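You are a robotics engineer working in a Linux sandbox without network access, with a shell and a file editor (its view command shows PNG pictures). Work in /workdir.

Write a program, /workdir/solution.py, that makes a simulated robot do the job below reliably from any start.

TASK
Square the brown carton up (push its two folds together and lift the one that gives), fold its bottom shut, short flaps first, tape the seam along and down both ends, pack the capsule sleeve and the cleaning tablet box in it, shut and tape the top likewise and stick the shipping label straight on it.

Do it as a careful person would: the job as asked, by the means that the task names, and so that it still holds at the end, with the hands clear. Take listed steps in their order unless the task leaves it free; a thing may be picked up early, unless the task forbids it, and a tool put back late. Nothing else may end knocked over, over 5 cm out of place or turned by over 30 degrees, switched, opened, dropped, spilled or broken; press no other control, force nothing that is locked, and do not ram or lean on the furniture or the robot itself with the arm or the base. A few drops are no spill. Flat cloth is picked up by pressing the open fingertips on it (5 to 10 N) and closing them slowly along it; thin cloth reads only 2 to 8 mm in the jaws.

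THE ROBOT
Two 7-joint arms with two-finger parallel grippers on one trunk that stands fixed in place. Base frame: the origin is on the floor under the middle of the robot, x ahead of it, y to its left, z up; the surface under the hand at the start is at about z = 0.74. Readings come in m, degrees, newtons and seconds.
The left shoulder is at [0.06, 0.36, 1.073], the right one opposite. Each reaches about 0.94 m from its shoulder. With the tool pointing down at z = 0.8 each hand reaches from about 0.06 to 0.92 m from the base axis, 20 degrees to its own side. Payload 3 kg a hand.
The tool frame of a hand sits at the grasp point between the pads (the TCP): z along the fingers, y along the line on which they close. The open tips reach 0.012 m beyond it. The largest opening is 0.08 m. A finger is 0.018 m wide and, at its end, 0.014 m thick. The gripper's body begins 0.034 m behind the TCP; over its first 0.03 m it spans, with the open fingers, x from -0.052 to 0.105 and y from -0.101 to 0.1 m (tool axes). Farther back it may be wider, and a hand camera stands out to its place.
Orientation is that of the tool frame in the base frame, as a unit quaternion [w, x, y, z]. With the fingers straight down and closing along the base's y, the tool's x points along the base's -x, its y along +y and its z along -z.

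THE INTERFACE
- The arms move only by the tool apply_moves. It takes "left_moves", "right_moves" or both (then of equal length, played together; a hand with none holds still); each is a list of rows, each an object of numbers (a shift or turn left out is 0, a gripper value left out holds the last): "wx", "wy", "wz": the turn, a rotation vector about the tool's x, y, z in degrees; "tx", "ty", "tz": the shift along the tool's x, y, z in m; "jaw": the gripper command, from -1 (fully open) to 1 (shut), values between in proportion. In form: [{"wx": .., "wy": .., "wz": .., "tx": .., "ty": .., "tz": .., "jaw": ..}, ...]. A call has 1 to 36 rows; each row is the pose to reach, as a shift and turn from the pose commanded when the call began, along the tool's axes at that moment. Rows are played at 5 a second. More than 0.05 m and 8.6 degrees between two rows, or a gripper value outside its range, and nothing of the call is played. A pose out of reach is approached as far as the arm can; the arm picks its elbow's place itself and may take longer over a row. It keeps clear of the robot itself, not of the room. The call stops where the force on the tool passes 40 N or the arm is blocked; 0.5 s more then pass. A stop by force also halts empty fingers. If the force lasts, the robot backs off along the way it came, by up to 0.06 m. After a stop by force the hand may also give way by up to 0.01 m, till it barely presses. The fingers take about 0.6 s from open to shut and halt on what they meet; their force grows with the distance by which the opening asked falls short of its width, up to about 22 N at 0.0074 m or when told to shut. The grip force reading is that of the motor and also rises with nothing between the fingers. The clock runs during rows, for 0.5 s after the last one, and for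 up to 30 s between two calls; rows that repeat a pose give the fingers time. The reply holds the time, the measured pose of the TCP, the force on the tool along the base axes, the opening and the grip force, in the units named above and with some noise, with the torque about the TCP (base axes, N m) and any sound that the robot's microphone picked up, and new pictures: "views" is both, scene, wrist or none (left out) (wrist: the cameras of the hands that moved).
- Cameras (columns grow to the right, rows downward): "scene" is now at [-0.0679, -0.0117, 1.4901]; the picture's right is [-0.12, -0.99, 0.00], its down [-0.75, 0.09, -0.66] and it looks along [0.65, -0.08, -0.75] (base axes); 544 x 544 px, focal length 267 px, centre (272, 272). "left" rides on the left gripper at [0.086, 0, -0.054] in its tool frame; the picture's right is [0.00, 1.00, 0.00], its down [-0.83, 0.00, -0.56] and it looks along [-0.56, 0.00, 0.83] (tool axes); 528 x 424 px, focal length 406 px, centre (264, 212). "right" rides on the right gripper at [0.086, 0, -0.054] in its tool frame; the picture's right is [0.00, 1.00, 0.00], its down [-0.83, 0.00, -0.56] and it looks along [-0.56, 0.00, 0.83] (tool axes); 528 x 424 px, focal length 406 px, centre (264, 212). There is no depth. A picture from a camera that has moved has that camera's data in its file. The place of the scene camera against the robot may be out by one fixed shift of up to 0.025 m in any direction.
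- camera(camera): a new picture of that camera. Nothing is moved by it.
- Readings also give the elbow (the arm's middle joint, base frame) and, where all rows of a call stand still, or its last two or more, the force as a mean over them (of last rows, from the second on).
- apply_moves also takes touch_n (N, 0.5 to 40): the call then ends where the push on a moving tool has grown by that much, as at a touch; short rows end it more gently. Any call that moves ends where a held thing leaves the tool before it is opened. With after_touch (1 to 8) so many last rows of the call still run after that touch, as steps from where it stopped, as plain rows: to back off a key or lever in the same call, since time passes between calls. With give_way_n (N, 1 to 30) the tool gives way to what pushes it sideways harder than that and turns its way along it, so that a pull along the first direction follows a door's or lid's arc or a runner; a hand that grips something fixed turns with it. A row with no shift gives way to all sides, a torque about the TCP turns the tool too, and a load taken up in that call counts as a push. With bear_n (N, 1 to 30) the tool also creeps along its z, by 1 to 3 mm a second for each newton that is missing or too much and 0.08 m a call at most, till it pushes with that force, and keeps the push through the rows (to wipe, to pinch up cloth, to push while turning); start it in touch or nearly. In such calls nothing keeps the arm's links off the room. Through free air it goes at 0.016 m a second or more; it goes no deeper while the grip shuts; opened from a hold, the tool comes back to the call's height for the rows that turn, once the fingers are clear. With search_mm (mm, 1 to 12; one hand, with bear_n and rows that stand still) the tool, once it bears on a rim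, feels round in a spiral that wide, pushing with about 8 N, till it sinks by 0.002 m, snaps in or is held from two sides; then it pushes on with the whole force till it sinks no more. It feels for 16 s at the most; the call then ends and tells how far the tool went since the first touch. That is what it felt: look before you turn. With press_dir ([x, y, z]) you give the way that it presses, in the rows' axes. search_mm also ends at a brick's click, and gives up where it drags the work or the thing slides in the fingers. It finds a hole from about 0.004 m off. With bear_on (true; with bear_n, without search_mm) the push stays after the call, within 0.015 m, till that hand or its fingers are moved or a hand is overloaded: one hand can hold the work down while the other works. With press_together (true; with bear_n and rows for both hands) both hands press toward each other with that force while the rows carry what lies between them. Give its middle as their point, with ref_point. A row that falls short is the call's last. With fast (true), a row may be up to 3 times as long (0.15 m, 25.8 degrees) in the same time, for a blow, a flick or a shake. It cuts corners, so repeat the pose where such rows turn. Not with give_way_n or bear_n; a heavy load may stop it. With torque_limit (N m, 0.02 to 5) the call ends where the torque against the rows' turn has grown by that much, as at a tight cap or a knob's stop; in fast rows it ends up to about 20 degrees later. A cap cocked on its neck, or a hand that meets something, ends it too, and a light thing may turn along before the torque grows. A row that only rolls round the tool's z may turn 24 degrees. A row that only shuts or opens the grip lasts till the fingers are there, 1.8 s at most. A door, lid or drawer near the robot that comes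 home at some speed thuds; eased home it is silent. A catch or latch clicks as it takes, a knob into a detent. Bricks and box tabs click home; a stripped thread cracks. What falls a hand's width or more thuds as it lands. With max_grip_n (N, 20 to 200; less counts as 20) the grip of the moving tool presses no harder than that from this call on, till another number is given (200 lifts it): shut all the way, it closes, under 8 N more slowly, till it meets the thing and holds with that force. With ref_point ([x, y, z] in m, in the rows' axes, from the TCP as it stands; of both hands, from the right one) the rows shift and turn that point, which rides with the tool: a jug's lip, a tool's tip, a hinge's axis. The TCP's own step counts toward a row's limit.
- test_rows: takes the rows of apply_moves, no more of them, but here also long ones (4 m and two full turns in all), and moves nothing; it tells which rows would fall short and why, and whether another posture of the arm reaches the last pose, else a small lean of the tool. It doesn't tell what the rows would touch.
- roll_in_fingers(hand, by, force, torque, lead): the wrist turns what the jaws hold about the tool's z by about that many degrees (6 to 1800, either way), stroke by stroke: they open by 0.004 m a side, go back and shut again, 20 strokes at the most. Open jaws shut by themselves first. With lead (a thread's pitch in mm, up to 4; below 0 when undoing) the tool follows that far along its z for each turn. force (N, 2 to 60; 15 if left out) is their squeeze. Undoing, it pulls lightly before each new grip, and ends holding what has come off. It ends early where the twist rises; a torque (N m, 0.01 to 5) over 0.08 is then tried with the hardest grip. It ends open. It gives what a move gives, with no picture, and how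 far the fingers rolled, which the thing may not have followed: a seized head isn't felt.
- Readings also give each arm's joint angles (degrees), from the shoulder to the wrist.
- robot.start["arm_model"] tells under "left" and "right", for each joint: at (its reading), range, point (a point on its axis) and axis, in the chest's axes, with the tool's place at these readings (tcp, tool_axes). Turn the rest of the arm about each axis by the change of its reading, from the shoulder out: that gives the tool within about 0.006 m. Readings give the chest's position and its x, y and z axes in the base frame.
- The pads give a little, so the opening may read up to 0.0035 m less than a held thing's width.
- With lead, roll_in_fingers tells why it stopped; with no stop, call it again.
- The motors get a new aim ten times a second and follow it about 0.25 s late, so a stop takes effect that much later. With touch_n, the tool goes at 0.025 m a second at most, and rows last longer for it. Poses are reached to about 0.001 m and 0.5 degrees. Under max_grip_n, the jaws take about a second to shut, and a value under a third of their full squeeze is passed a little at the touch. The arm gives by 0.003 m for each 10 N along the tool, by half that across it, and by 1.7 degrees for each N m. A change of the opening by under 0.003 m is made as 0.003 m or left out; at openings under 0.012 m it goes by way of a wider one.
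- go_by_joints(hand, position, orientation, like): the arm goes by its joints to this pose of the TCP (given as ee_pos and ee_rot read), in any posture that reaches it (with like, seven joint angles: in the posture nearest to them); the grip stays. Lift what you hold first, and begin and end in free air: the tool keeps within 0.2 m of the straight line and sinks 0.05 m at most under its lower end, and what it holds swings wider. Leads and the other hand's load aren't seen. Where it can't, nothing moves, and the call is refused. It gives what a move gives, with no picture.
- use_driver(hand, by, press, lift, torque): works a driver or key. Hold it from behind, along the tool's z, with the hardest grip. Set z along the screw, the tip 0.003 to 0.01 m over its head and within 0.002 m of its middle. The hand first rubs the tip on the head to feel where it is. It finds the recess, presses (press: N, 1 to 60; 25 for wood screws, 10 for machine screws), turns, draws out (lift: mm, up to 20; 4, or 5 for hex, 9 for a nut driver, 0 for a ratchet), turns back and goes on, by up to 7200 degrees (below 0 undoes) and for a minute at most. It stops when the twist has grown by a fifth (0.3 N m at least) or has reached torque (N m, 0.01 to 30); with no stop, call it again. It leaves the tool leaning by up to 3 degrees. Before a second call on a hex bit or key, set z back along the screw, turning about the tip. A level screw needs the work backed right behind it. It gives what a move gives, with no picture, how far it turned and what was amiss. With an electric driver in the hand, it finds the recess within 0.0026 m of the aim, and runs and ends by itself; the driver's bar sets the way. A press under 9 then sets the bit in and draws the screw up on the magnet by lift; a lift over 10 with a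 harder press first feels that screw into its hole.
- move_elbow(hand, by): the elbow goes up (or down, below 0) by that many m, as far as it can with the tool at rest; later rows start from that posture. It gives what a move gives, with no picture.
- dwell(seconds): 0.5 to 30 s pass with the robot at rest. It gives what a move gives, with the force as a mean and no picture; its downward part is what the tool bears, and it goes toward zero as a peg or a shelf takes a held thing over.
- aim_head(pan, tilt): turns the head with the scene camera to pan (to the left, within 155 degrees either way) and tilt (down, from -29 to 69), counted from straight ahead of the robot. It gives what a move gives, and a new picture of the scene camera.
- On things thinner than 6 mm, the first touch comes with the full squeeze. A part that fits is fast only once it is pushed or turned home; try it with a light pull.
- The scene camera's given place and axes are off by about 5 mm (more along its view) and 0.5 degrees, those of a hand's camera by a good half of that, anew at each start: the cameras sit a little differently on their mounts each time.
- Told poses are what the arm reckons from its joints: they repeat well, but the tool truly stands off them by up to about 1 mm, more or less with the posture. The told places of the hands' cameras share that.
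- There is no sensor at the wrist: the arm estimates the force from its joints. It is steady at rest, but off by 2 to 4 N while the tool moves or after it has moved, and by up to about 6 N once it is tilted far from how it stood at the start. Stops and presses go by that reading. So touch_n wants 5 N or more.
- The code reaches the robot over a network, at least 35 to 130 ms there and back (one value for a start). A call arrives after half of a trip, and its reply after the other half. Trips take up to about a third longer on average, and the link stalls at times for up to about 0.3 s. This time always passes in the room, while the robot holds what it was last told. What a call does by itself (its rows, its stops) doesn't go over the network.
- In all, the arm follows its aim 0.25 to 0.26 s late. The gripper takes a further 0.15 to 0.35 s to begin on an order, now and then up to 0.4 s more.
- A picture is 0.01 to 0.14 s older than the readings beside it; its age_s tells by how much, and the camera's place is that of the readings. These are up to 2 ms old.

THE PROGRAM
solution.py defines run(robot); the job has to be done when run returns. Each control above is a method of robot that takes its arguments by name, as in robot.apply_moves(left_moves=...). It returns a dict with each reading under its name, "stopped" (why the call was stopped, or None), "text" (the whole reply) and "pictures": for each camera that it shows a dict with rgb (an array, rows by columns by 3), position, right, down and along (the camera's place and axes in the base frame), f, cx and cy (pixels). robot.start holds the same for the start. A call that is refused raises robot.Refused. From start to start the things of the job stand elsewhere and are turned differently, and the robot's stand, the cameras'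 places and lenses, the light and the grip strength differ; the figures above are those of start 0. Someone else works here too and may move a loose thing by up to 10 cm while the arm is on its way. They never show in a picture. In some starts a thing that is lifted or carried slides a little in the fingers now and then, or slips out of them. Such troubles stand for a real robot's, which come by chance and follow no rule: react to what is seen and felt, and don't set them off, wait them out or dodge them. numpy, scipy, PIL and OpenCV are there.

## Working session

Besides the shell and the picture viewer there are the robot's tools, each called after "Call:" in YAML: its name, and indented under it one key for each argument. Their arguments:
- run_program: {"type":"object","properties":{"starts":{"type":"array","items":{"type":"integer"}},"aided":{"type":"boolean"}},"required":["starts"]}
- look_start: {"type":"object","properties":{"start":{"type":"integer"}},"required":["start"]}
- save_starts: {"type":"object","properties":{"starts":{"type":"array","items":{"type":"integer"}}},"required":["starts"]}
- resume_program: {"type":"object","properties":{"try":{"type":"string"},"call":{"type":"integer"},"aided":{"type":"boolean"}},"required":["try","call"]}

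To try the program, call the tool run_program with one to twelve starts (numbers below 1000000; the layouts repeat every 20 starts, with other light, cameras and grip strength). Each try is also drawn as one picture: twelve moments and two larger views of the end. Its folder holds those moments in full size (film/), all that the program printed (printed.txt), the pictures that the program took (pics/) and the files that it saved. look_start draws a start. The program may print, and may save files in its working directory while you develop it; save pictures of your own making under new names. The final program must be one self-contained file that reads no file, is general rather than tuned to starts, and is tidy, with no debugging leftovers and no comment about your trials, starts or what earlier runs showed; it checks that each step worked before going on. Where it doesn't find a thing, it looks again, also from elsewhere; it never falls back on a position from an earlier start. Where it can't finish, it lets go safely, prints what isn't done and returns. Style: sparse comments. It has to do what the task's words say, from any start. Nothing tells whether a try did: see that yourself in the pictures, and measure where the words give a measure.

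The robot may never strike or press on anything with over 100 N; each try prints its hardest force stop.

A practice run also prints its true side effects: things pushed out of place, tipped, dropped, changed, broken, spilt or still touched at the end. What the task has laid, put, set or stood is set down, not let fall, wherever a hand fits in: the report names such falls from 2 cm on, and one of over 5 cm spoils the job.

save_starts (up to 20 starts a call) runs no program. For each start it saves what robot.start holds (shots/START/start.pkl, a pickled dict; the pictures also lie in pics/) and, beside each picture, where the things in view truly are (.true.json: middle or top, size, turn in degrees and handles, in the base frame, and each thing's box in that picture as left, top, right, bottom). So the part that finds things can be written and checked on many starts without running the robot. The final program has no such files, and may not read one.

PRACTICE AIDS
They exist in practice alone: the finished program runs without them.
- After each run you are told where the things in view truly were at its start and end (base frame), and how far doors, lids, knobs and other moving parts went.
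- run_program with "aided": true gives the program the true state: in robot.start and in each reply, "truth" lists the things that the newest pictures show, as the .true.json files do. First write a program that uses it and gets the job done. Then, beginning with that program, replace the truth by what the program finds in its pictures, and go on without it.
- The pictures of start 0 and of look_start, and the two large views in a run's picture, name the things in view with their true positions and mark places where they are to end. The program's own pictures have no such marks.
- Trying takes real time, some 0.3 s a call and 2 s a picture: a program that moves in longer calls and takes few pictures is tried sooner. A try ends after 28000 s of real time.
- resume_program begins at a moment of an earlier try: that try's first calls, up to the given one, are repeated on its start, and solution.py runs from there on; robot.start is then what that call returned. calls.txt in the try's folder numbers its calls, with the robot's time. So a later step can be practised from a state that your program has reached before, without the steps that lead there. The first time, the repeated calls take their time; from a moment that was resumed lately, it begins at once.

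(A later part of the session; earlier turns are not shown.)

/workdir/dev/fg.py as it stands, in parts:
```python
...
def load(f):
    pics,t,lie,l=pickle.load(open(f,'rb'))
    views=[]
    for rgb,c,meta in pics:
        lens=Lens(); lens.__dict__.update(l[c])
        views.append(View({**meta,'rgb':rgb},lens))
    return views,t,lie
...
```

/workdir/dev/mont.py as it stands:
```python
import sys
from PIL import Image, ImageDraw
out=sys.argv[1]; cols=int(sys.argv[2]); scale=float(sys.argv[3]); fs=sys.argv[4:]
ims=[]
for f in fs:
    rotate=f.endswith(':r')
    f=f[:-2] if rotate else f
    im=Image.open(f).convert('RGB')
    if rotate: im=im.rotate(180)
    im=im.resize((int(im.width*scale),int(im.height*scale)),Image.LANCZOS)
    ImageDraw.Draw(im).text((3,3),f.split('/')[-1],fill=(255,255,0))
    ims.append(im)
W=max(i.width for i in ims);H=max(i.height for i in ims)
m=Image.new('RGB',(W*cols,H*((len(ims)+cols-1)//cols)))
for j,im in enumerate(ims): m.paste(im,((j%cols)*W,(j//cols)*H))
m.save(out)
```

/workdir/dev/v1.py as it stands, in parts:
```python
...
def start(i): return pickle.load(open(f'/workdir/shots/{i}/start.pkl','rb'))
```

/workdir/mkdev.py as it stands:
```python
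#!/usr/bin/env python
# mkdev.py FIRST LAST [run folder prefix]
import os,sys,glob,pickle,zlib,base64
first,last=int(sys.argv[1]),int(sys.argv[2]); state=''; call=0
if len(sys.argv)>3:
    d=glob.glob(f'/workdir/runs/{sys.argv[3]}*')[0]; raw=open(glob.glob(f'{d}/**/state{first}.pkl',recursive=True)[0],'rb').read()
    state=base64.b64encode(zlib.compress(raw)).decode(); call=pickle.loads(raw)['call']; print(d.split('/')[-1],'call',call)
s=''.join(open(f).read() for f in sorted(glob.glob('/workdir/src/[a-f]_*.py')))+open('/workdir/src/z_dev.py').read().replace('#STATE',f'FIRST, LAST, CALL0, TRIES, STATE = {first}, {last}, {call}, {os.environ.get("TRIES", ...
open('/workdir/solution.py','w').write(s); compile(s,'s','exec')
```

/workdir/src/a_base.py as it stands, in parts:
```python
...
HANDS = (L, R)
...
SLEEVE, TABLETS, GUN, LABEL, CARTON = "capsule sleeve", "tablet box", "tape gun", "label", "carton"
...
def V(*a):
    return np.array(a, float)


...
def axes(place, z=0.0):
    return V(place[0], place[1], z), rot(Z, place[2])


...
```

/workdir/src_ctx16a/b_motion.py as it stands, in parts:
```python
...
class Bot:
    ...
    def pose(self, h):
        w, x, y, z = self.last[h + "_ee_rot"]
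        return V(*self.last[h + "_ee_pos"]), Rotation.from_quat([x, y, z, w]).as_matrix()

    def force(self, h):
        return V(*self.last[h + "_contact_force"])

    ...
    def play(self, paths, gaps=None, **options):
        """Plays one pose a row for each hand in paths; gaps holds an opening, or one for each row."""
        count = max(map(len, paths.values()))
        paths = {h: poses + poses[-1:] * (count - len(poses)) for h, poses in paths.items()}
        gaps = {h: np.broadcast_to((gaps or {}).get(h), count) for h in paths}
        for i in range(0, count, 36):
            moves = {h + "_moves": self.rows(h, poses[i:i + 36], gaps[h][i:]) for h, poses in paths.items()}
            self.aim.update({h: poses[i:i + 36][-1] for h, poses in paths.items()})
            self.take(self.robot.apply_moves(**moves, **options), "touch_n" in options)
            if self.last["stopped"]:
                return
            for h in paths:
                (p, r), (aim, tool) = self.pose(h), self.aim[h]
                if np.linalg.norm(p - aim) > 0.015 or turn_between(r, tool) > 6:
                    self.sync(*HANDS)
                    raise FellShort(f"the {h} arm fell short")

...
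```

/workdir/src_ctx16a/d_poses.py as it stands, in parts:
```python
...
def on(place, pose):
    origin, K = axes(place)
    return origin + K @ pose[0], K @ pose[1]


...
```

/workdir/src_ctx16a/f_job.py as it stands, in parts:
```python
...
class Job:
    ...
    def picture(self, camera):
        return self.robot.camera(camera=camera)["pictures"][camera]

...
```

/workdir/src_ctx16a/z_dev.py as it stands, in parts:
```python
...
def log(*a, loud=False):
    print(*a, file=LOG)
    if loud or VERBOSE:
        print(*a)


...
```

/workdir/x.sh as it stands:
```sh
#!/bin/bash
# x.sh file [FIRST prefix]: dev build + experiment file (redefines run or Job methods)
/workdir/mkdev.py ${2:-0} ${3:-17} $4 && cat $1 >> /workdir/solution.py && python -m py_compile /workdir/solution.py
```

View /tmp/m.png

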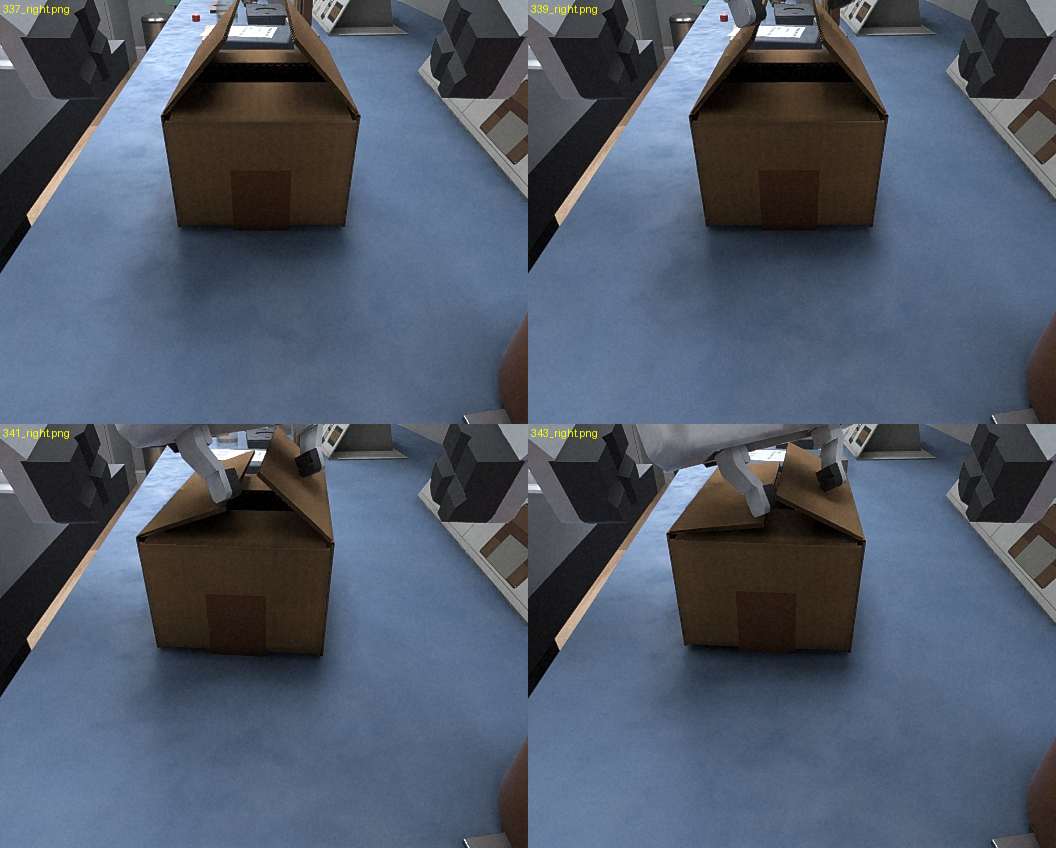

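```bash
cd /workdir && awk 'NR>=205 && NR<=250' runs/138_start3015/calls.txt | sed 's/apply_moves/m/' | tr '\n' ';'; echo; sed -n '/^10 /,/^11 /p' runs/139_start3015/log.txt | cut -c1-150; grep -h -E "take|edge" runs/139_start3015/log.txt; python dev/mont.py /tmp/m.png 4 0.55 runs/138_start3015/pics/2{42,52,54,57,71,73,75,78}_left.png; python - <<'E'
import json
for n in (242,252,254,257,271,273,275,278):
    j=json.load(open(f'/workdir/runs/138_start3015/pics/{n}_left.json')); print(n,j['position'],j['along'])
E
```

```text
205 533.7 s m;206 540.7 s m;207 544.3 s dwell;208 547.9 s m;209 549.5 s m;210 555.3 s m;211 558.2 s m;212 558.3 s camera;213 561.6 s m;214 561.7 s camera;215 563.7 s m;216 568.4 s m;217 568.5 s camera;218 571.9 s m;219 574.4 s m;220 576.2 s m;221 583.2 s m;222 586.0 s m;223 587.5 s m;224 590.7 s m;225 594.3 s m;226 596.2 s m;227 597.4 s m;228 599.3 s go_by_joints;229 601.9 s m;230 602.0 s camera;231 604.3 s m;232 604.4 s camera;233 607.9 s m;234 608.0 s camera;235 610.0 s m;236 615.4 s m;237 615.5 s camera;238 619.0 s m;239 621.4 s m;240 623.2 s m;241 627.8 s m;242 630.6 s m;243 633.1 s m;244 635.9 s m;245 637.7 s m;246 641.6 s m;247 641.7 s camera;248 644.6 s m;249 646.6 s m;250 649.0 s m;
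10 pack the capsule sleeve t584 c229
  cap 0.593 -0.025 [82.4] m0.86 err 1 0 0.4 
  take left [  0.59  -0.02 262.44] 28 0 0.0052 
  confirm cap [-0.75 -0.75 0. ] 0.9870
  grip 0.0394 16.3000
  SLID 239 cap [44.  1. 42.] [52. -0. 31.] 89.0 16
  car 0.421 -0.141 [  1.4   0.  -64. ] m0.87 err 1 -1 1.4 bt-64 bw93 lt-0 lw87
11 pack the tablet box t623 c244
  take left [  0.61  -0.25 -47.59] 14 0 0.0082 [ 0.3   0.18 60.  ]
  edge 0.230 bench [ 0.42 -0.15 -2.  ] flat [ 0.422 -0.135  4.   ]
  take left [  0.59  -0.02 262.44] 28 0 0.0052 
  take left [ 0.3   0.18 60.38] 28 0 0.0014 
242 [0.2647, -0.152, 0.9514] [0.8998, -0.0001, -0.4364]
252 [0.2844, -0.0964, 1.1955] [0.3397, -0.1397, -0.9301]
254 [0.4875, 0.017, 1.0548] [0.3359, -0.1393, -0.9316]
257 [0.5934, -0.0171, 0.9341] [0.0127, 0.1072, -0.9941]
271 [0.2849, -0.0951, 1.1964] [0.3367, -0.142, -0.9309]
273 [0.284, -0.0843, 1.1966] [0.3367, -0.1419, -0.9309]
275 [0.1973, 0.2025, 1.0403] [0.3357, -0.1425, -0.9312]
278 [0.3034, 0.1686, 0.9295] [-0.0511, -0.0951, -0.9942]
```

View /tmp/m.png

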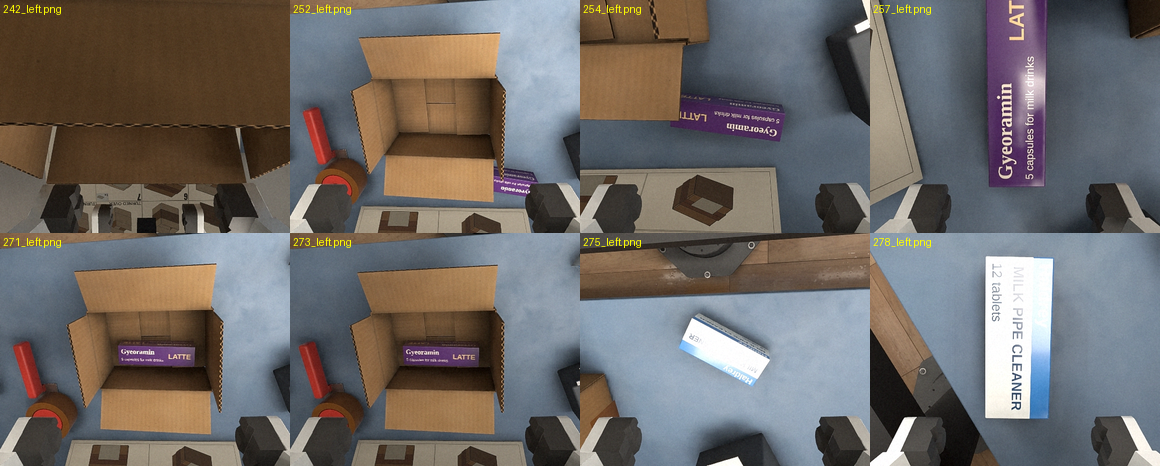

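```bash
cd /workdir && cat > solution.py <<'E'
def run(robot):
    print("\n".join(l for l in robot.start["text"].split("\n") if not l.startswith(("right", "chest", "head")))[:900])
    robot.camera(camera="left")
    robot.camera(camera="scene")
E
```

```text
(no output)
```

Call:
resume_program:
  try: "138_start3015"
  call: 224
  aided: true

```text
start 3015: the program ran to its end; ended at 591 s after 2 calls; force stops 1, the hardest at 40 N; side effects: capsule sleeve was let fall 2 cm into its place; picture: runs/141_start3015/film.png
truly, at the start (base frame, m): capsule sleeve middle [0.592, -0.025, 0.76], turned -98.0 degrees; brown carton inside top [0.351, -0.081, 0.813], turned -100.0 degrees; cleaning tablet box middle [0.608, -0.246, 0.757], turned 132.0 degrees; shipping label middle [0.494, 0.165, 0.815], turned -65.0 degrees; red tape gun middle [0.436, -0.408, 0.769], turned 2.0 degrees; brown carton back top flap middle [0.456, -0.242, 0.751], turned to 0.0 degrees (shut 90.0, open 0.0); brown carton back wall middle [0.37, -0.227, 0.751], turned to 178.0 degrees (shut 90.0, open 0.0); label feeder middle [0.518, 0.176, 0.777], turned -65.0 degrees; brown carton back bottom flap middle [0.285, -0.212, 0.751], turned to 0.0 degrees (shut 90.0, open 0.0); brown carton front top flap middle [0.48, -0.104, 0.742], turned to 0.0 degrees (shut 90.0, open 0.0); brown carton left top flap middle [0.481, -0.073, 0.748], turned to 0.0 degrees (shut 90.0, open 0.0); long dark post middle [0.565, 0.405, 0.832], turned -90.0 degrees; brown carton left wall middle [0.4, -0.059, 0.748], turned to 2.0 degrees (shut 90.0, open 0.0); brown carton front bottom flap middle [0.309, -0.074, 0.742], turned to 0.0 degrees (shut 90.0, open 0.0); long dark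 post middle [0.565, 0.455, 0.832], turned -90.0 degrees; brown carton left bottom flap middle [0.318, -0.045, 0.748], turned to 0.0 degrees (shut 90.0, open 0.0)
truly, at the end (base frame, m): brown carton middle [0.491, -0.136, 0.792], turned -90.0 degrees; capsule sleeve middle [0.447, -0.137, 0.767], turned 88.0 degrees; brown carton inside top [0.419, -0.136, 0.748], turned -90.0 degrees; cleaning tablet box middle [0.3, 0.159, 0.757], turned -120.0 degrees; shipping label middle [0.494, 0.165, 0.815], turned -65.0 degrees; brown carton right top flap middle [0.419, -0.242, 0.875], turned to -0.6 degrees (shut 90.0, open 0.0); brown carton front top flap middle [0.523, -0.137, 0.859], turned to -63.1 degrees (shut 90.0, open 0.0); brown carton left top flap middle [0.419, -0.037, 0.875], turned to -0.0 degrees (shut 90.0, open 0.0); brown carton back top flap middle [0.315, -0.142, 0.859], turned to -63.2 degrees (shut 90.0, open 0.0); brown carton right wall middle [0.419, -0.241, 0.792], turned to 87.4 degrees (shut 90.0, open 0.0); brown carton back wall middle [0.347, -0.142, 0.792], turned to 92.6 degrees (shut 90.0, open 0.0); folded orange t-shirt middle [0.472, -0.635, 0.791], turned -90.0 degrees; brown carton left wall middle [0.419, -0.037, 0.792], turned to 87.4 degrees (shut 90.0, open 0.0); brown carton right bottom flap middle [0.417, -0.206, 0.746], turned to 90.0 degrees (shut 90.0, open 0.0); brown carton front bottom flap middle [0.455, -0.136, 0.742], turned to 90.3 degrees (shut 90.0, open 0.0); folded orange t-shirt middle [0.472, -0.64, 0.771], turned -89.0 degrees
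truly, parts that move: brown carton back top flap turns from 90 (shut) to 0 (open) degrees: 0 at the start, -111.2 to 2.1 on the way, -63.2 at the end; brown carton back wall turns from 90 (shut) to 0 (open) degrees: 178 at the start, 48 to 178 on the way, 92.6 at the end; brown carton back bottom flap turns from 90 (shut) to 0 (open) degrees: 0 at the start, 0 to 90.4 on the way, 90.3 at the end; brown carton front top flap turns from 90 (shut) to 0 (open) degrees: 0 at the start, -111.1 to 1.7 on the way, -63.1 at the end; brown carton left top flap turns from 90 (shut) to 0 (open) degrees: 0 at the start, 0 to 0 on the way, -0 at the end; brown carton left wall turns from 90 (shut) to 0 (open) degrees: 2 at the start, 2 to 132 on the way, 87.4 at the end; brown carton front bottom flap turns from 90 (shut) to 0 (open) degrees: 0 at the start, 0 to 90.4 on the way, 90.3 at the end; brown carton left bottom flap turns from 90 (shut) to 0 (open) degrees: 0 at the start, 0 to 147.1 on the way, 90 at the end
time_s: 590.7
left_ee_pos: [0.4418, -0.1846, 1.0301]
left_ee_rot: [0.034, 0.702, 0.71, 0.037]
left_contact_force: [-0.9, 0.5, 0.7]
left_ft_torque: [-0.07, 0.02, -0.22]
left_finger_gap: 0.0462
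left_finger_force: 0.1
left_joint angles: [35.7, 22.4, 23.5, 97.0, -15.8, 60.4, -24.3]
left_elbow: [0.1951, 0.222, 1.3361]
left joints allow a turn about the tool's z of: [200.0, -150.0]
stops so far: 1, the hardest at 40 N
```

Call:
resume_program:
  try: "138_start3015"
  call: 222
  aided: true

```text
start 3015: the program ran to its end; ended at 586 s after 2 calls; force stops 0; side effects: order sleeve is still touched; order carton back top is still touched; order carton front top is still touched; picture: runs/142_start3015/film.png
truly, at the start (base frame, m): capsule sleeve middle [0.592, -0.025, 0.76], turned -98.0 degrees; brown carton inside top [0.351, -0.081, 0.813], turned -100.0 degrees; cleaning tablet box middle [0.608, -0.246, 0.757], turned 132.0 degrees; shipping label middle [0.494, 0.165, 0.815], turned -65.0 degrees; red tape gun middle [0.436, -0.408, 0.769], turned 2.0 degrees; brown carton back top flap middle [0.456, -0.242, 0.751], turned to 0.0 degrees (shut 90.0, open 0.0); brown carton back wall middle [0.37, -0.227, 0.751], turned to 178.0 degrees (shut 90.0, open 0.0); label feeder middle [0.518, 0.176, 0.777], turned -65.0 degrees; brown carton back bottom flap middle [0.285, -0.212, 0.751], turned to 0.0 degrees (shut 90.0, open 0.0); brown carton front top flap middle [0.48, -0.104, 0.742], turned to 0.0 degrees (shut 90.0, open 0.0); brown carton left top flap middle [0.481, -0.073, 0.748], turned to 0.0 degrees (shut 90.0, open 0.0); long dark post middle [0.565, 0.405, 0.832], turned -90.0 degrees; brown carton left wall middle [0.4, -0.059, 0.748], turned to 2.0 degrees (shut 90.0, open 0.0); brown carton front bottom flap middle [0.309, -0.074, 0.742], turned to 0.0 degrees (shut 90.0, open 0.0); long dark post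 middle [0.565, 0.455, 0.832], turned -90.0 degrees; brown carton left bottom flap middle [0.318, -0.045, 0.748], turned to 0.0 degrees (shut 90.0, open 0.0)
truly, at the end (base frame, m): brown carton middle [0.491, -0.136, 0.792], turned -90.0 degrees; capsule sleeve middle [0.446, -0.133, 0.788], turned 89.0 degrees; brown carton inside top [0.419, -0.136, 0.748], turned -90.0 degrees; cleaning tablet box middle [0.3, 0.159, 0.757], turned -120.0 degrees; shipping label middle [0.494, 0.165, 0.815], turned -65.0 degrees; brown carton right wall middle [0.418, -0.241, 0.792], turned to 87.4 degrees (shut 90.0, open 0.0); brown carton right bottom flap middle [0.417, -0.205, 0.746], turned to 90.6 degrees (shut 90.0, open 0.0); brown carton right top flap middle [0.418, -0.241, 0.875], turned to -0.6 degrees (shut 90.0, open 0.0); brown carton front bottom flap middle [0.455, -0.136, 0.742], turned to 90.3 degrees (shut 90.0, open 0.0); brown carton back bottom flap middle [0.383, -0.142, 0.742], turned to 90.3 degrees (shut 90.0, open 0.0); brown carton back wall middle [0.347, -0.142, 0.792], turned to 92.6 degrees (shut 90.0, open 0.0); brown carton left bottom flap middle [0.421, -0.073, 0.746], turned to 90.0 degrees (shut 90.0, open 0.0); brown carton back top flap middle [0.315, -0.142, 0.859], turned to -63.2 degrees (shut 90.0, open 0.0); brown carton left wall middle [0.419, -0.037, 0.792], turned to 87.4 degrees (shut 90.0, open 0.0); brown carton left top flap middle [0.419, -0.037, 0.875], turned to -0.0 degrees (shut 90.0, open 0.0); red tape gun middle [0.575, -0.409, 0.769], turned 3.0 degrees
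truly, parts that move: brown carton back top flap turns from 90 (shut) to 0 (open) degrees: 0 at the start, -111.2 to 2.1 on the way, -63.2 at the end; brown carton back wall turns from 90 (shut) to 0 (open) degrees: 178 at the start, 48 to 178 on the way, 92.6 at the end; brown carton back bottom flap turns from 90 (shut) to 0 (open) degrees: 0 at the start, 0 to 90.4 on the way, 90.3 at the end; brown carton front top flap turns from 90 (shut) to 0 (open) degrees: 0 at the start, -111.1 to 1.7 on the way, -67.8 at the end; brown carton left top flap turns from 90 (shut) to 0 (open) degrees: 0 at the start, 0 to 0 on the way, -0 at the end; brown carton left wall turns from 90 (shut) to 0 (open) degrees: 2 at the start, 2 to 132 on the way, 87.4 at the end; brown carton front bottom flap turns from 90 (shut) to 0 (open) degrees: 0 at the start, 0 to 90.4 on the way, 90.3 at the end; brown carton left bottom flap turns from 90 (shut) to 0 (open) degrees: 0 at the start, 0 to 147.1 on the way, 90 at the end
time_s: 586.0
left_ee_pos: [0.4438, -0.1852, 0.8188]
left_ee_rot: [0.034, 0.703, 0.71, 0.037]
left_contact_force: [-0.4, 0.8, 3.6]
left_ft_torque: [-0.01, 0.02, 0.08]
left_finger_gap: 0.0391
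left_finger_force: 18.3
left_joint angles: [39.9, 40.6, 17.0, 101.2, -25.4, 38.9, -16.9]
left_elbow: [0.2481, 0.171, 1.2621]
left joints allow a turn about the tool's z of: [210.0, -180.0]
```

```bash
cd /workdir; grep -h -B1 -A1 "stopped in row 2[0-9]" runs/13[469]*/log.txt | cut -c1-110; grep -h "  push" runs/13[469]*/log.txt | tr '\n' ';' | sed 's/  push//g'; cat > dev/e1.py <<'E'


def both(self, place, pose, values, retry=True):
    bot = self.bot
    paths = {h: [on(place, pose(h, v)) for v in values] for h in HANDS}
    K = axes(place)[1]
    bot.play({h: paths[h][:16] for h in HANDS})
    for i in range(16, len(values)):
        try:
            bot.play({h: paths[h][i:i + 1] for h in HANDS})
        except Failed as e:
            print("STOP", str(e)[:80])
        print("a%.0f" % values[i], "L", (bot.force(L) @ K).round(), "R", (bot.force(R) @ K).round(), "missR", (1000 * (bot.pose(R)[0] - paths[R][i][0]) @ K).round(1))
        if values[i] > 106:
            break
        if 80 < values[i] < 100:
            self.picture(L)
    raise SystemExit


Job.both = both
E
./x.sh dev/e1.py 2 3 136_start611
```

```text
  push 0.0008 0.0180 [ 1 20 1]
  ! 54 stopped in row 22 (left hand): the force on the tool passed its limit at 40 N (the readings are from
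  J 62 l -104 27 130 150 11 34 -71 > 38 -19 -7 140 12 69 23 low 0.87 lamp 0.11
--
  push 0.0009 0.0180 [-1 20 -1]
  ! 78 stopped in row 23 (right hand): the force on the tool passed its limit at 40 N (the readings are fro
  J 86 l -115 44 134 164 -6 35 -57 > 39 -26 -4 146 12 69 26 low 0.82 lamp 0.15
--
  push 0.0010 0.0150 [-4 18 1]
  ! 79 stopped in row 23 (left hand): the force on the tool passed its limit at 40 N (the readings are from
  J 87 l -104 49 127 165 -31 31 -25 > 38 -22 -6 142 12 69 24 low 0.80 lamp 0.13
 0.0009 0.0180 [ 1 22 0]; 0.0012 0.0180 [-2 20 0]; 0.0007 0.0180 [-8 19 2]; 0.0011 0.0180 [ 2 19 2]; 0.0010 0.0150 [-2 19 0]; 0.0007 0.0150 [-1 18 -1]; 0.0011 0.0180 [ 0 21 1]; 0.0011 0.0180 [-4 19 0]; 0.0006 0.0180 [ 0 21 -3]; 0.0011 0.0180 [-1 22 -3]; 0.0008 0.0180 [-2 19 0]; 0.0008 0.0180 [ 1 20 1]; 0.0011 0.0210 [-4 20 0]; 0.0009 0.0180 [-1 20 -1]; 0.0002 0.0150 [ 0 21 1]; 0.0009 0.0150 [-2 18 -1]; 0.0008 0.0180 [ 3 18 0]; 0.0009 0.0180 [-1 21 0]; 0.0011 0.0150 [-6 17 0]; 0.0004 0.0180 [-6 19 -2]; 0.0010 0.0150 [-4 18 1]; 0.0011 0.0150 [-2 19 0];136_start611 call 34
```

Call:
resume_program:
  try: "136_start611"
  call: 34
  aided: true

```text
start 611: the program ran to its end; ended at 116 s after 36 calls; force stops 0; side effects: order carton right is still touched; order carton back is still touched; order carton left is still touched; picture: runs/143_start611/film.png
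truly, at the start (base frame, m): capsule sleeve middle [0.482, 0.165, 0.76], turned -106.0 degrees; brown carton inside top [0.4, -0.1, 0.813], turned -90.0 degrees; cleaning tablet box middle [0.633, -0.168, 0.757], turned 64.0 degrees; shipping label middle [0.595, 0.16, 0.815], turned -90.0 degrees; label feeder middle [0.621, 0.16, 0.777], turned -90.0 degrees; long dark post middle [0.615, 0.355, 0.832], turned -90.0 degrees; brown carton back top flap middle [0.531, -0.24, 0.751], turned to 0.0 degrees (shut 90.0, open 0.0); brown carton back wall middle [0.445, -0.24, 0.751], turned to 178.0 degrees (shut 90.0, open 0.0); long dark post middle [0.615, 0.405, 0.832], turned -90.0 degrees; red tape gun middle [0.509, -0.476, 0.769], turned 10.0 degrees; brown carton back bottom flap middle [0.359, -0.24, 0.751], turned to 0.0 degrees (shut 90.0, open 0.0); brown carton left top flap middle [0.527, -0.07, 0.748], turned to 0.0 degrees (shut 90.0, open 0.0); brass thumb nut middle [0.535, 0.36, 0.75], turned -90.0 degrees; brown carton front top flap middle [0.531, -0.1, 0.742], turned to 0.0 degrees (shut 90.0, open 0.0); brown carton left wall middle [0.445, -0.07, 0.748], turned to 2.0 degrees (shut 90.0, open 0.0); short pale post middle [0.615, 0.455, 0.818], turned -90.0 degrees
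truly, at the end (base frame, m): brown carton middle [0.445, -0.162, 0.742], turned -90.0 degrees; capsule sleeve middle [0.34, 0.341, 0.76], turned -90.0 degrees; cleaning tablet box middle [0.401, 0.201, 0.757], turned 60.0 degrees; brown carton left wall middle [0.445, -0.038, 0.81], turned to 108.4 degrees (shut 90.0, open 0.0); brown carton back wall middle [0.445, -0.118, 0.879], turned to 71.6 degrees (shut 90.0, open 0.0); brown carton right wall middle [0.446, -0.241, 0.811], turned to 108.4 degrees (shut 90.0, open 0.0); brown carton left bottom flap middle [0.363, -0.038, 0.81], turned to 0.0 degrees (shut 90.0, open 0.0); brown carton left top flap middle [0.527, -0.038, 0.81], turned to 0.0 degrees (shut 90.0, open 0.0); brown carton back bottom flap middle [0.359, -0.118, 0.879], turned to 0.0 degrees (shut 90.0, open 0.0); brown carton back top flap middle [0.532, -0.118, 0.879], turned to 0.0 degrees (shut 90.0, open 0.0); brown carton right bottom flap middle [0.363, -0.242, 0.811], turned to -0.0 degrees (shut 90.0, open 0.0); brown carton front bottom flap middle [0.359, -0.162, 0.742], turned to 0.0 degrees (shut 90.0, open 0.0); brown carton front top flap middle [0.532, -0.162, 0.742], turned to 0.0 degrees (shut 90.0, open 0.0); label feeder middle [0.621, 0.16, 0.777], turned -90.0 degrees; red tape gun middle [0.509, -0.476, 0.769], turned 10.0 degrees; leaflet middle [0.819, -0.17, 0.873], turned -90.0 degrees
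truly, parts that move: brown carton back top flap turns from 90 (shut) to 0 (open) degrees: 0 at the start, 0 to 0 on the way, 0 at the end; brown carton back wall turns from 90 (shut) to 0 (open) degrees: 178 at the start, 71.6 to 178 on the way, 71.6 at the end; brown carton back bottom flap turns from 90 (shut) to 0 (open) degrees: 0 at the start, 0 to 0 on the way, 0 at the end; brown carton left top flap turns from 90 (shut) to 0 (open) degrees: 0 at the start, 0 to 0 on the way, 0 at the end; brown carton front top flap turns from 90 (shut) to 0 (open) degrees: 0 at the start, 0 to 0 on the way, 0 at the end; brown carton left wall turns from 90 (shut) to 0 (open) degrees: 2 at the start, 2 to 108.4 on the way, 108.4 at the end; brown carton front bottom flap turns from 90 (shut) to 0 (open) degrees: 0 at the start, 0 to 0 on the way, 0 at the end; brown carton left bottom flap turns from 90 (shut) to 0 (open) degrees: 0 at the start, 0 to 0 on the way, 0 at the end
2 square the carton up t0 c34
  car 0.444 -0.172 [0.] m0.96 err -1 -2 0.0 bb0 bt0 bw178 lb0 lt0 lw2
  confirm car [ 4 -4 0] 0.6256
  ! 44 stopped in row 13 (left hand): the force on the tool changed by as much as was asked; the commanded 
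  push 0.0010 0.0150 [ 0 19 2]
a68 L [ 1.  7. -0.] R [-0. -3.  2.] missR [-0.2 -0.3  0.8]
a72 L [ 1.  8. -1.] R [ 1. -3.  3.] missR [-0.1  0.3  1.4]
a76 L [ 2.  7. -2.] R [-1. -3.  5.] missR [ 0.2 -0.7  2.5]
a80 L [ 2.  8. -2.] R [-1. -4.  9.] missR [ 0.3 -0.7  3.2]
a84 L [ 2.  7. -0.] R [ 0. -3.  6.] missR [ 0.3 -0.9  2. ]
a88 L [1. 7. 0.] R [-1. -5.  6.] missR [ 0.1 -1.3  2.5]
a92 L [-1.  8.  1.] R [-1. -6.  8.] missR [ 0.  -0.4  3.2]
a96 L [-1.  6.  1.] R [ 0. -3.  8.] missR [ 0.3 -0.3  3.5]
a100 L [0. 6. 1.] R [-2. -3.  8.] missR [ 0.3 -0.5  3.8]
a104 L [-1.  6. -0.] R [ 0. -1.  9.] missR [ 0.6 -0.1  3.5]
a108 L [-0.  5. -2.] R [ 3. -1.  5.] missR [0.4 0.3 2.9]
```

```bash
cd /workdir && for f in runs/13[469]*/log.txt; do echo $(echo $f | cut -d/ -f2) $(grep edge $f | sed 's/.*flat//') "|" $(sed -n '/^2 square/,/^3 stand/p' $f | grep -E "stopped in row 2" | cut -c1-38) "|" $(sed -n '/  push/,/^3 stand/p' $f | grep -E "^  J" | cut -d'>' -f1); done
```

```text
134_start600 [ 0.435 -0.172 3. ] | | J 72 l -105 29 132 152 9 33 -69
134_start601 [ 0.431 -0.033 9. ] | | J 86 r 28 -15 1 142 6 52 16 J 89 l -135 50 138 167 -4 42 -66
134_start602 [ 0.465 -0.169 20. ] | | J 86 r 30 -15 -19 140 0 54 -7 J 89 l -100 45 127 164 -35 26 -12
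134_start603 [ 0.442 0. -6. ] | | J 82 l -9 -18 7 145 36 62 -119
134_start604 [ 0.429 -0.08 10. ] | | J 77 l -124 54 135 170 -17 38 -46
134_start605 [ 0.43 -0.145 3. ] | | J 72 l -113 34 137 158 7 33 -66
134_start606 [ 0.41 -0.141 7. ] | | J 79 l -109 43 130 161 -10 34 -53
134_start607 [ 0.437 -0.152 15. ] | | J 92 l -111 44 136 166 -17 28 -33
134_start608 [ 0.408 -0.04 3. ] | | J 82 r 33 -22 -2 149 5 51 26 J 85 l 4 -33 4 159 39 56 -104
134_start609 [ 0.408 -0.079 5. ] | | J 70 r 34 -25 -9 151 1 52 22 J 73 l -125 45 137 164 -2 40 -66
136_start610 [ 0.447 -0.118 0. ] | | J 61 l -38 -33 52 147 63 67 -113
136_start611 [ 0.445 -0.17 0. ] | ! 54 stopped in row 22 (left hand): | J 62 l -104 27 130 150 11 34 -71
136_start612 [ 0.506 -0.052 10.25 ] | | J 53 l -129 32 138 156 12 38 -77
136_start613 [ 0.408 -0.125 7. ] | ! 78 stopped in row 23 (right hand): | J 86 l -115 44 134 164 -6 35 -57
136_start614 [ 0.446 -0.116 0. ] | | J 62 l -40 -34 54 147 64 68 -114
136_start615 [ 0.42 -0.131 4. ] | | J 77 l -118 35 139 158 8 36 -70
136_start616 [ 0.477 -0.018 -5. ] | | J 50 l -8 -9 10 136 36 62 -116
136_start617 [ 0.428 -0.09 2. ] | | J 76 l -127 36 142 159 11 40 -77
136_start618 [ 0.473 -0.191 15. ] | | J 54 l -101 35 131 160 -13 23 -34
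136_start619 [ 0.459 -0.052 12. ] | | J 82 l -133 45 142 166 1 37 -64
139_start3007 [ 0.437 -0.152 15. ] | ! 79 stopped in row 23 (left hand): | J 87 l -104 49 127 165 -31 31 -25
139_start3015 [ 0.422 -0.135 4. ] | | J 91 r 24 -26 -7 152 2 53 14 J 94 l -118 35 139 158 9 35 -70
```

```bash
cd /workdir; cat > dev/moved.py <<'E'


rng = np.random.default_rng(SEED)
inject = {"left": set()}
plain_locate, plain_carry = Job.locate, Job.carry_out


def offset():
    a = rng.uniform(0, 2 * np.pi)
    return V(*rng.uniform(0.03, 0.08) * V(np.cos(a), np.sin(a)), rng.uniform(-8, 8))


def locate(self, name, *a, **k):
    found = plain_locate(self, name, *a, **k)
    if name in inject["left"]:
        inject["left"].discard(name)
        off = offset()
        log("  INJECT", name, off, loud=True)
        self.places[name] = self.places[name] + off
        found = np.r_[self.places[name], found[3:]]
    return found


def carry_out(self, before, step):
    inject["left"] = {name for word, name in (("sleeve", SLEEVE), ("tablet", TABLETS), ("tape the bottom", GUN), ("label", LABEL), ("square", CARTON))
                      if word in step.what}
    if step.what in ("stand it bottom up", "fold the bottom's long flaps", "stand it upright", "fold the top's short flaps", "tape the top"):
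        off = offset()
        log("  INJECT carton", step.what, off, loud=True)
        self.places[CARTON] = self.places[CARTON] + off
    return plain_carry(self, before, step)


Job.locate, Job.carry_out = locate, carry_out
E
(echo "SEED = 1"; cat dev/moved.py) > dev/e1.py && ./x.sh dev/e1.py 0 16
```

```text
(no output)
```

Call:
run_program:
  starts: [612,616]
  aided: true

```text
start 612: the program ran to its end; ended at 1332 s after 592 calls; force stops 0; side effects: none; picture: runs/144_start612/film.png
truly, at the start (base frame, m): capsule sleeve middle [0.693, -0.049, 0.76], turned -76.0 degrees; brown carton inside top [0.447, 0.013, 0.813], turned -80.0 degrees; cleaning tablet box middle [0.695, -0.269, 0.757], turned 94.0 degrees; shipping label middle [0.661, 0.229, 0.815], turned -123.0 degrees; label feeder middle [0.683, 0.214, 0.777], turned -123.0 degrees; brown carton right wall middle [0.52, -0.147, 0.744], turned to 2.0 degrees (shut 90.0, open 0.0); long dark post middle [0.665, 0.405, 0.832], turned -90.0 degrees; brown carton back wall middle [0.515, -0.118, 0.751], turned to 178.0 degrees (shut 90.0, open 0.0); red tape gun middle [0.616, -0.435, 0.769], turned -1.0 degrees; brown carton right top flap middle [0.601, -0.133, 0.744], turned to -0.0 degrees (shut 90.0, open 0.0); brown carton back bottom flap middle [0.43, -0.132, 0.751], turned to 0.0 degrees (shut 90.0, open 0.0); brown carton back top flap middle [0.6, -0.103, 0.751], turned to 0.0 degrees (shut 90.0, open 0.0); long dark post middle [0.665, 0.455, 0.832], turned -90.0 degrees; brown carton left top flap middle [0.567, 0.064, 0.748], turned to 0.0 degrees (shut 90.0, open 0.0); brass thumb nut middle [0.585, 0.41, 0.75], turned -90.0 degrees; brown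 carton front top flap middle [0.576, 0.035, 0.742], turned to 0.0 degrees (shut 90.0, open 0.0)
truly, at the end (base frame, m): brown carton middle [0.495, -0.096, 0.792], turned -91.0 degrees; shipping label middle [0.454, -0.099, 0.845], turned 179.0 degrees; pale shelf middle [0.47, 0.52, 0.745], turned -90.0 degrees; long dark post middle [0.665, 0.405, 0.832], turned -90.0 degrees; folded orange t-shirt middle [0.572, -0.635, 0.791], turned -90.0 degrees; brown carton right top flap middle [0.422, -0.161, 0.839], turned to 90.0 degrees (shut 90.0, open 0.0); brass thumb nut middle [0.585, 0.41, 0.75], turned -90.0 degrees; brown carton right wall middle [0.421, -0.197, 0.792], turned to 89.9 degrees (shut 90.0, open 0.0); long dark post middle [0.665, 0.455, 0.832], turned -90.0 degrees; folded orange t-shirt middle [0.572, -0.64, 0.771], turned -89.0 degrees; brass thumb nut middle [0.585, 0.465, 0.75], turned -90.0 degrees; red tape gun middle [0.626, -0.431, 0.769], turned -2.0 degrees; folded orange t-shirt middle [0.571, -0.633, 0.75], turned -91.0 degrees; short pale post middle [0.665, 0.505, 0.818], turned -90.0 degrees; brown carton back top flap middle [0.387, -0.094, 0.843], turned to 90.2 degrees (shut 90.0, open 0.0); short pale post middle [0.665, 0.555, 0.818], turned -90.0 degrees
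truly, parts that move: brown carton right wall turns from 90 (shut) to 0 (open) degrees: 2 at the start, 2 to 89.9 on the way, 89.9 at the end; brown carton back wall turns from 90 (shut) to 0 (open) degrees: 178 at the start, 47.6 to 178 on the way, 90.1 at the end; brown carton right top flap turns from 90 (shut) to 0 (open) degrees: -0 at the start, -0 to 135.4 on the way, 90 at the end; brown carton back bottom flap turns from 90 (shut) to 0 (open) degrees: 0 at the start, 0 to 90.4 on the way, 90.1 at the end; brown carton back top flap turns from 90 (shut) to 0 (open) degrees: 0 at the start, -111.9 to 90.2 on the way, 90.2 at the end; brown carton left top flap turns from 90 (shut) to 0 (open) degrees: 0 at the start, 0 to 135.5 on the way, 90 at the end; brown carton front top flap turns from 90 (shut) to 0 (open) degrees: 0 at the start, -111.7 to 90.3 on the way, 90.3 at the end; brown carton left wall turns from 90 (shut) to 0 (open) degrees: 2 at the start, 2 to 132.4 on the way, 89.9 at the end
  INJECT carton [-0.077 -0.006 -5.693]
Trouble in the step 'square the carton up': the carton seems to have been moved
  TROUBLE c45 ['square', 'confirm']
  INJECT carton stand it bottom up [ 0.043 -0.014 -1.227]
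Trouble in the step 'stand it bottom up': the carton seems to have been moved
  TROUBLE c85 ['flip', 'confirm']
  INJECT carton fold the bottom's long flaps [ 0.024 -0.045  0.793]
Trouble in the step 'fold the bottom's long flaps': the carton seems to have been moved
  TROUBLE c125 ['fold_long_flaps', 'bend', 'confirm']
  INJECT tape gun [0.067 0.012 0.61 ]
Trouble in the step 'tape the bottom': the tape gun seems to have been moved
  TROUBLE c166 ['tape', 'take_gun', 'confirm']
  INJECT carton stand it upright [-0.033  0.061 -3.149]
Trouble in the step 'stand it upright': the carton seems to have been moved
  TROUBLE c251 ['flip', 'confirm']
  INJECT capsule sleeve [-0.035  0.011 -1.55 ]
Trouble in the step 'pack the capsule sleeve': the capsule sleeve seems to have been moved
  TROUBLE c294 ['pack', 'take_goods', 'confirm']
  INJECT tablet box [0.012 0.041 4.006]
Trouble in the step 'pack the tablet box': the tablet box seems to have been moved
  TROUBLE c323 ['pack', 'take_goods', 'confirm']
  INJECT carton fold the top's short flaps [-0.01   0.053  7.692]
Trouble in the step 'fold the top's short flaps': the carton seems to have been moved
  TROUBLE c355 ['fold_short_flaps', 'bend', 'confirm']
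  INJECT carton tape the top [ 0.064 -0.016  0.66 ]
Trouble in the step 'tape the top': the carton seems to have been moved
  TROUBLE c406 ['tape', 'confirm']
Trouble in the step 'tape the top': the tape doesn't run down both ends
  TROUBLE c473 ['see_tape']
  INJECT label [-0.006  0.037  7.519]
Trouble in the step 'stick the label on': the label seems to have been moved
  TROUBLE c546 ['stick_label', 'take_label', 'confirm']
END 16

start 616: the program ran to its end; ended at 1201 s after 523 calls; force stops 0; side effects: capsule sleeve was let fall 2 cm into its place; cleaning tablet box was let fall 3 cm into its place; picture: runs/144_start616/film.png
truly, at the start (base frame, m): brown carton middle [0.503, 0.011, 0.742], turned -110.0 degrees; capsule sleeve middle [0.713, 0.102, 0.76], turned 95.0 degrees; brown carton inside top [0.461, 0.026, 0.813], turned -110.0 degrees; cleaning tablet box middle [0.661, -0.162, 0.757], turned -107.0 degrees; shipping label middle [0.593, 0.273, 0.815], turned -94.0 degrees; red tape gun middle [0.551, -0.324, 0.769], turned -9.0 degrees; brown carton back top flap middle [0.536, -0.15, 0.751], turned to 0.0 degrees (shut 90.0, open 0.0); brown carton back wall middle [0.455, -0.121, 0.751], turned to 178.0 degrees (shut 90.0, open 0.0); label feeder middle [0.619, 0.272, 0.777], turned -94.0 degrees; brown carton back bottom flap middle [0.374, -0.092, 0.751], turned to 0.0 degrees (shut 90.0, open 0.0); long dark post middle [0.665, 0.455, 0.832], turned -90.0 degrees; brown carton left bottom flap middle [0.435, 0.067, 0.748], turned to 0.0 degrees (shut 90.0, open 0.0); brown carton front top flap middle [0.584, -0.019, 0.742], turned to 0.0 degrees (shut 90.0, open 0.0); brass thumb nut middle [0.585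, 0.46, 0.75], turned -90.0 degrees; brown carton front bottom flap middle [0.421, 0.04, 0.742], turned to 0.0 degrees (shut 90.0, open 0.0); brown carton left wall middle [0.513, 0.039, 0.748], turned to 2.0 degrees (shut 90.0, open 0.0)
truly, at the end (base frame, m): brown carton middle [0.497, -0.057, 0.792], turned -95.0 degrees; shipping label middle [0.454, -0.059, 0.845], turned -5.0 degrees; folded orange t-shirt middle [0.572, -0.585, 0.791], turned -90.0 degrees; folded orange t-shirt middle [0.572, -0.59, 0.771], turned -89.0 degrees; long dark post middle [0.665, 0.455, 0.832], turned -90.0 degrees; red tape gun middle [0.556, -0.322, 0.769], turned -9.0 degrees; label feeder middle [0.619, 0.272, 0.777], turned -94.0 degrees; folded orange t-shirt middle [0.571, -0.583, 0.75], turned -91.0 degrees; brass thumb nut middle [0.585, 0.46, 0.75], turned -90.0 degrees; pale shelf middle [0.47, 0.57, 0.745], turned -90.0 degrees; brass thumb nut middle [0.585, 0.515, 0.75], turned -90.0 degrees; brown carton right wall middle [0.416, -0.152, 0.792], turned to 89.8 degrees (shut 90.0, open 0.0); brown carton right top flap middle [0.419, -0.117, 0.839], turned to 90.0 degrees (shut 90.0, open 0.0); brown carton left wall middle [0.434, 0.051, 0.792], turned to 89.8 degrees (shut 90.0, open 0.0); brown carton left top flap middle [0.431, 0.015, 0.839], turned to 90.0 degrees (shut 90.0, open 0.0); short pale post middle [0.665, 0.555, 0.818], turned -90.0 degrees
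truly, parts that move: brown carton back top flap turns from 90 (shut) to 0 (open) degrees: 0 at the start, -111.6 to 90.3 on the way, 90.3 at the end; brown carton back wall turns from 90 (shut) to 0 (open) degrees: 178 at the start, 47.5 to 178 on the way, 90.2 at the end; brown carton back bottom flap turns from 90 (shut) to 0 (open) degrees: 0 at the start, 0 to 90.4 on the way, 90.1 at the end; brown carton left bottom flap turns from 90 (shut) to 0 (open) degrees: 0 at the start, 0 to 150.5 on the way, 89.7 at the end; brown carton front top flap turns from 90 (shut) to 0 (open) degrees: 0 at the start, -113.1 to 90.3 on the way, 90.3 at the end; brown carton front bottom flap turns from 90 (shut) to 0 (open) degrees: 0 at the start, 0 to 90.4 on the way, 90.1 at the end; brown carton left wall turns from 90 (shut) to 0 (open) degrees: 2 at the start, 2 to 132.5 on the way, 89.8 at the end; brown carton right top flap turns from 90 (shut) to 0 (open) degrees: -0 at the start, -0 to 135.5 on the way, 90 at the end
  INJECT carton [-0.077 -0.006 -5.693]
  INJECT carton stand it bottom up [ 0.043 -0.014 -1.227]
Trouble in the step 'stand it bottom up': the carton seems to have been moved
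  TROUBLE c58 ['flip', 'confirm']
  INJECT carton fold the bottom's long flaps [ 0.024 -0.045  0.793]
Trouble in the step 'fold the bottom's long flaps': the carton seems to have been moved
  TROUBLE c99 ['fold_long_flaps', 'bend', 'confirm']
  INJECT tape gun [0.067 0.012 0.61 ]
Trouble in the step 'tape the bottom': the tape gun seems to have been moved
  TROUBLE c140 ['tape', 'take_gun', 'confirm']
  tap 0.567 -0.322 [14.5] m0.22 err 111 5 23.5 
  INJECT carton stand it upright [-0.033  0.061 -3.149]
Trouble in the step 'stand it upright': the carton seems to have been moved
  TROUBLE c236 ['flip', 'confirm']
  INJECT capsule sleeve [-0.035  0.011 -1.55 ]
Trouble in the step 'pack the capsule sleeve': the capsule sleeve seems to have been moved
  TROUBLE c284 ['pack', 'take_goods', 'confirm']
  INJECT tablet box [0.012 0.041 4.006]
Trouble in the step 'pack the tablet box': the tablet box seems to have been moved
  TROUBLE c316 ['pack', 'take_goods', 'confirm']
  INJECT carton fold the top's short flaps [-0.01   0.053  7.692]
Trouble in the step 'fold the top's short flaps': the carton seems to have been moved
  TROUBLE c342 ['fold_short_flaps', 'bend', 'confirm']
  INJECT carton tape the top [ 0.064 -0.016  0.66 ]
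Trouble in the step 'tape the top': the carton seems to have been moved
  TROUBLE c389 ['tape', 'confirm']
  INJECT label [-0.006  0.037  7.519]
Trouble in the step 'stick the label on': the label seems to have been moved
  TROUBLE c467 ['stick_label', 'take_label', 'confirm']
  ! 470 left hand out of reach, approached as far as the arm can: row 3 (row 3: the arm would meet the other arm; short by 0.035 m and 0.0 degrees)
END 16
```

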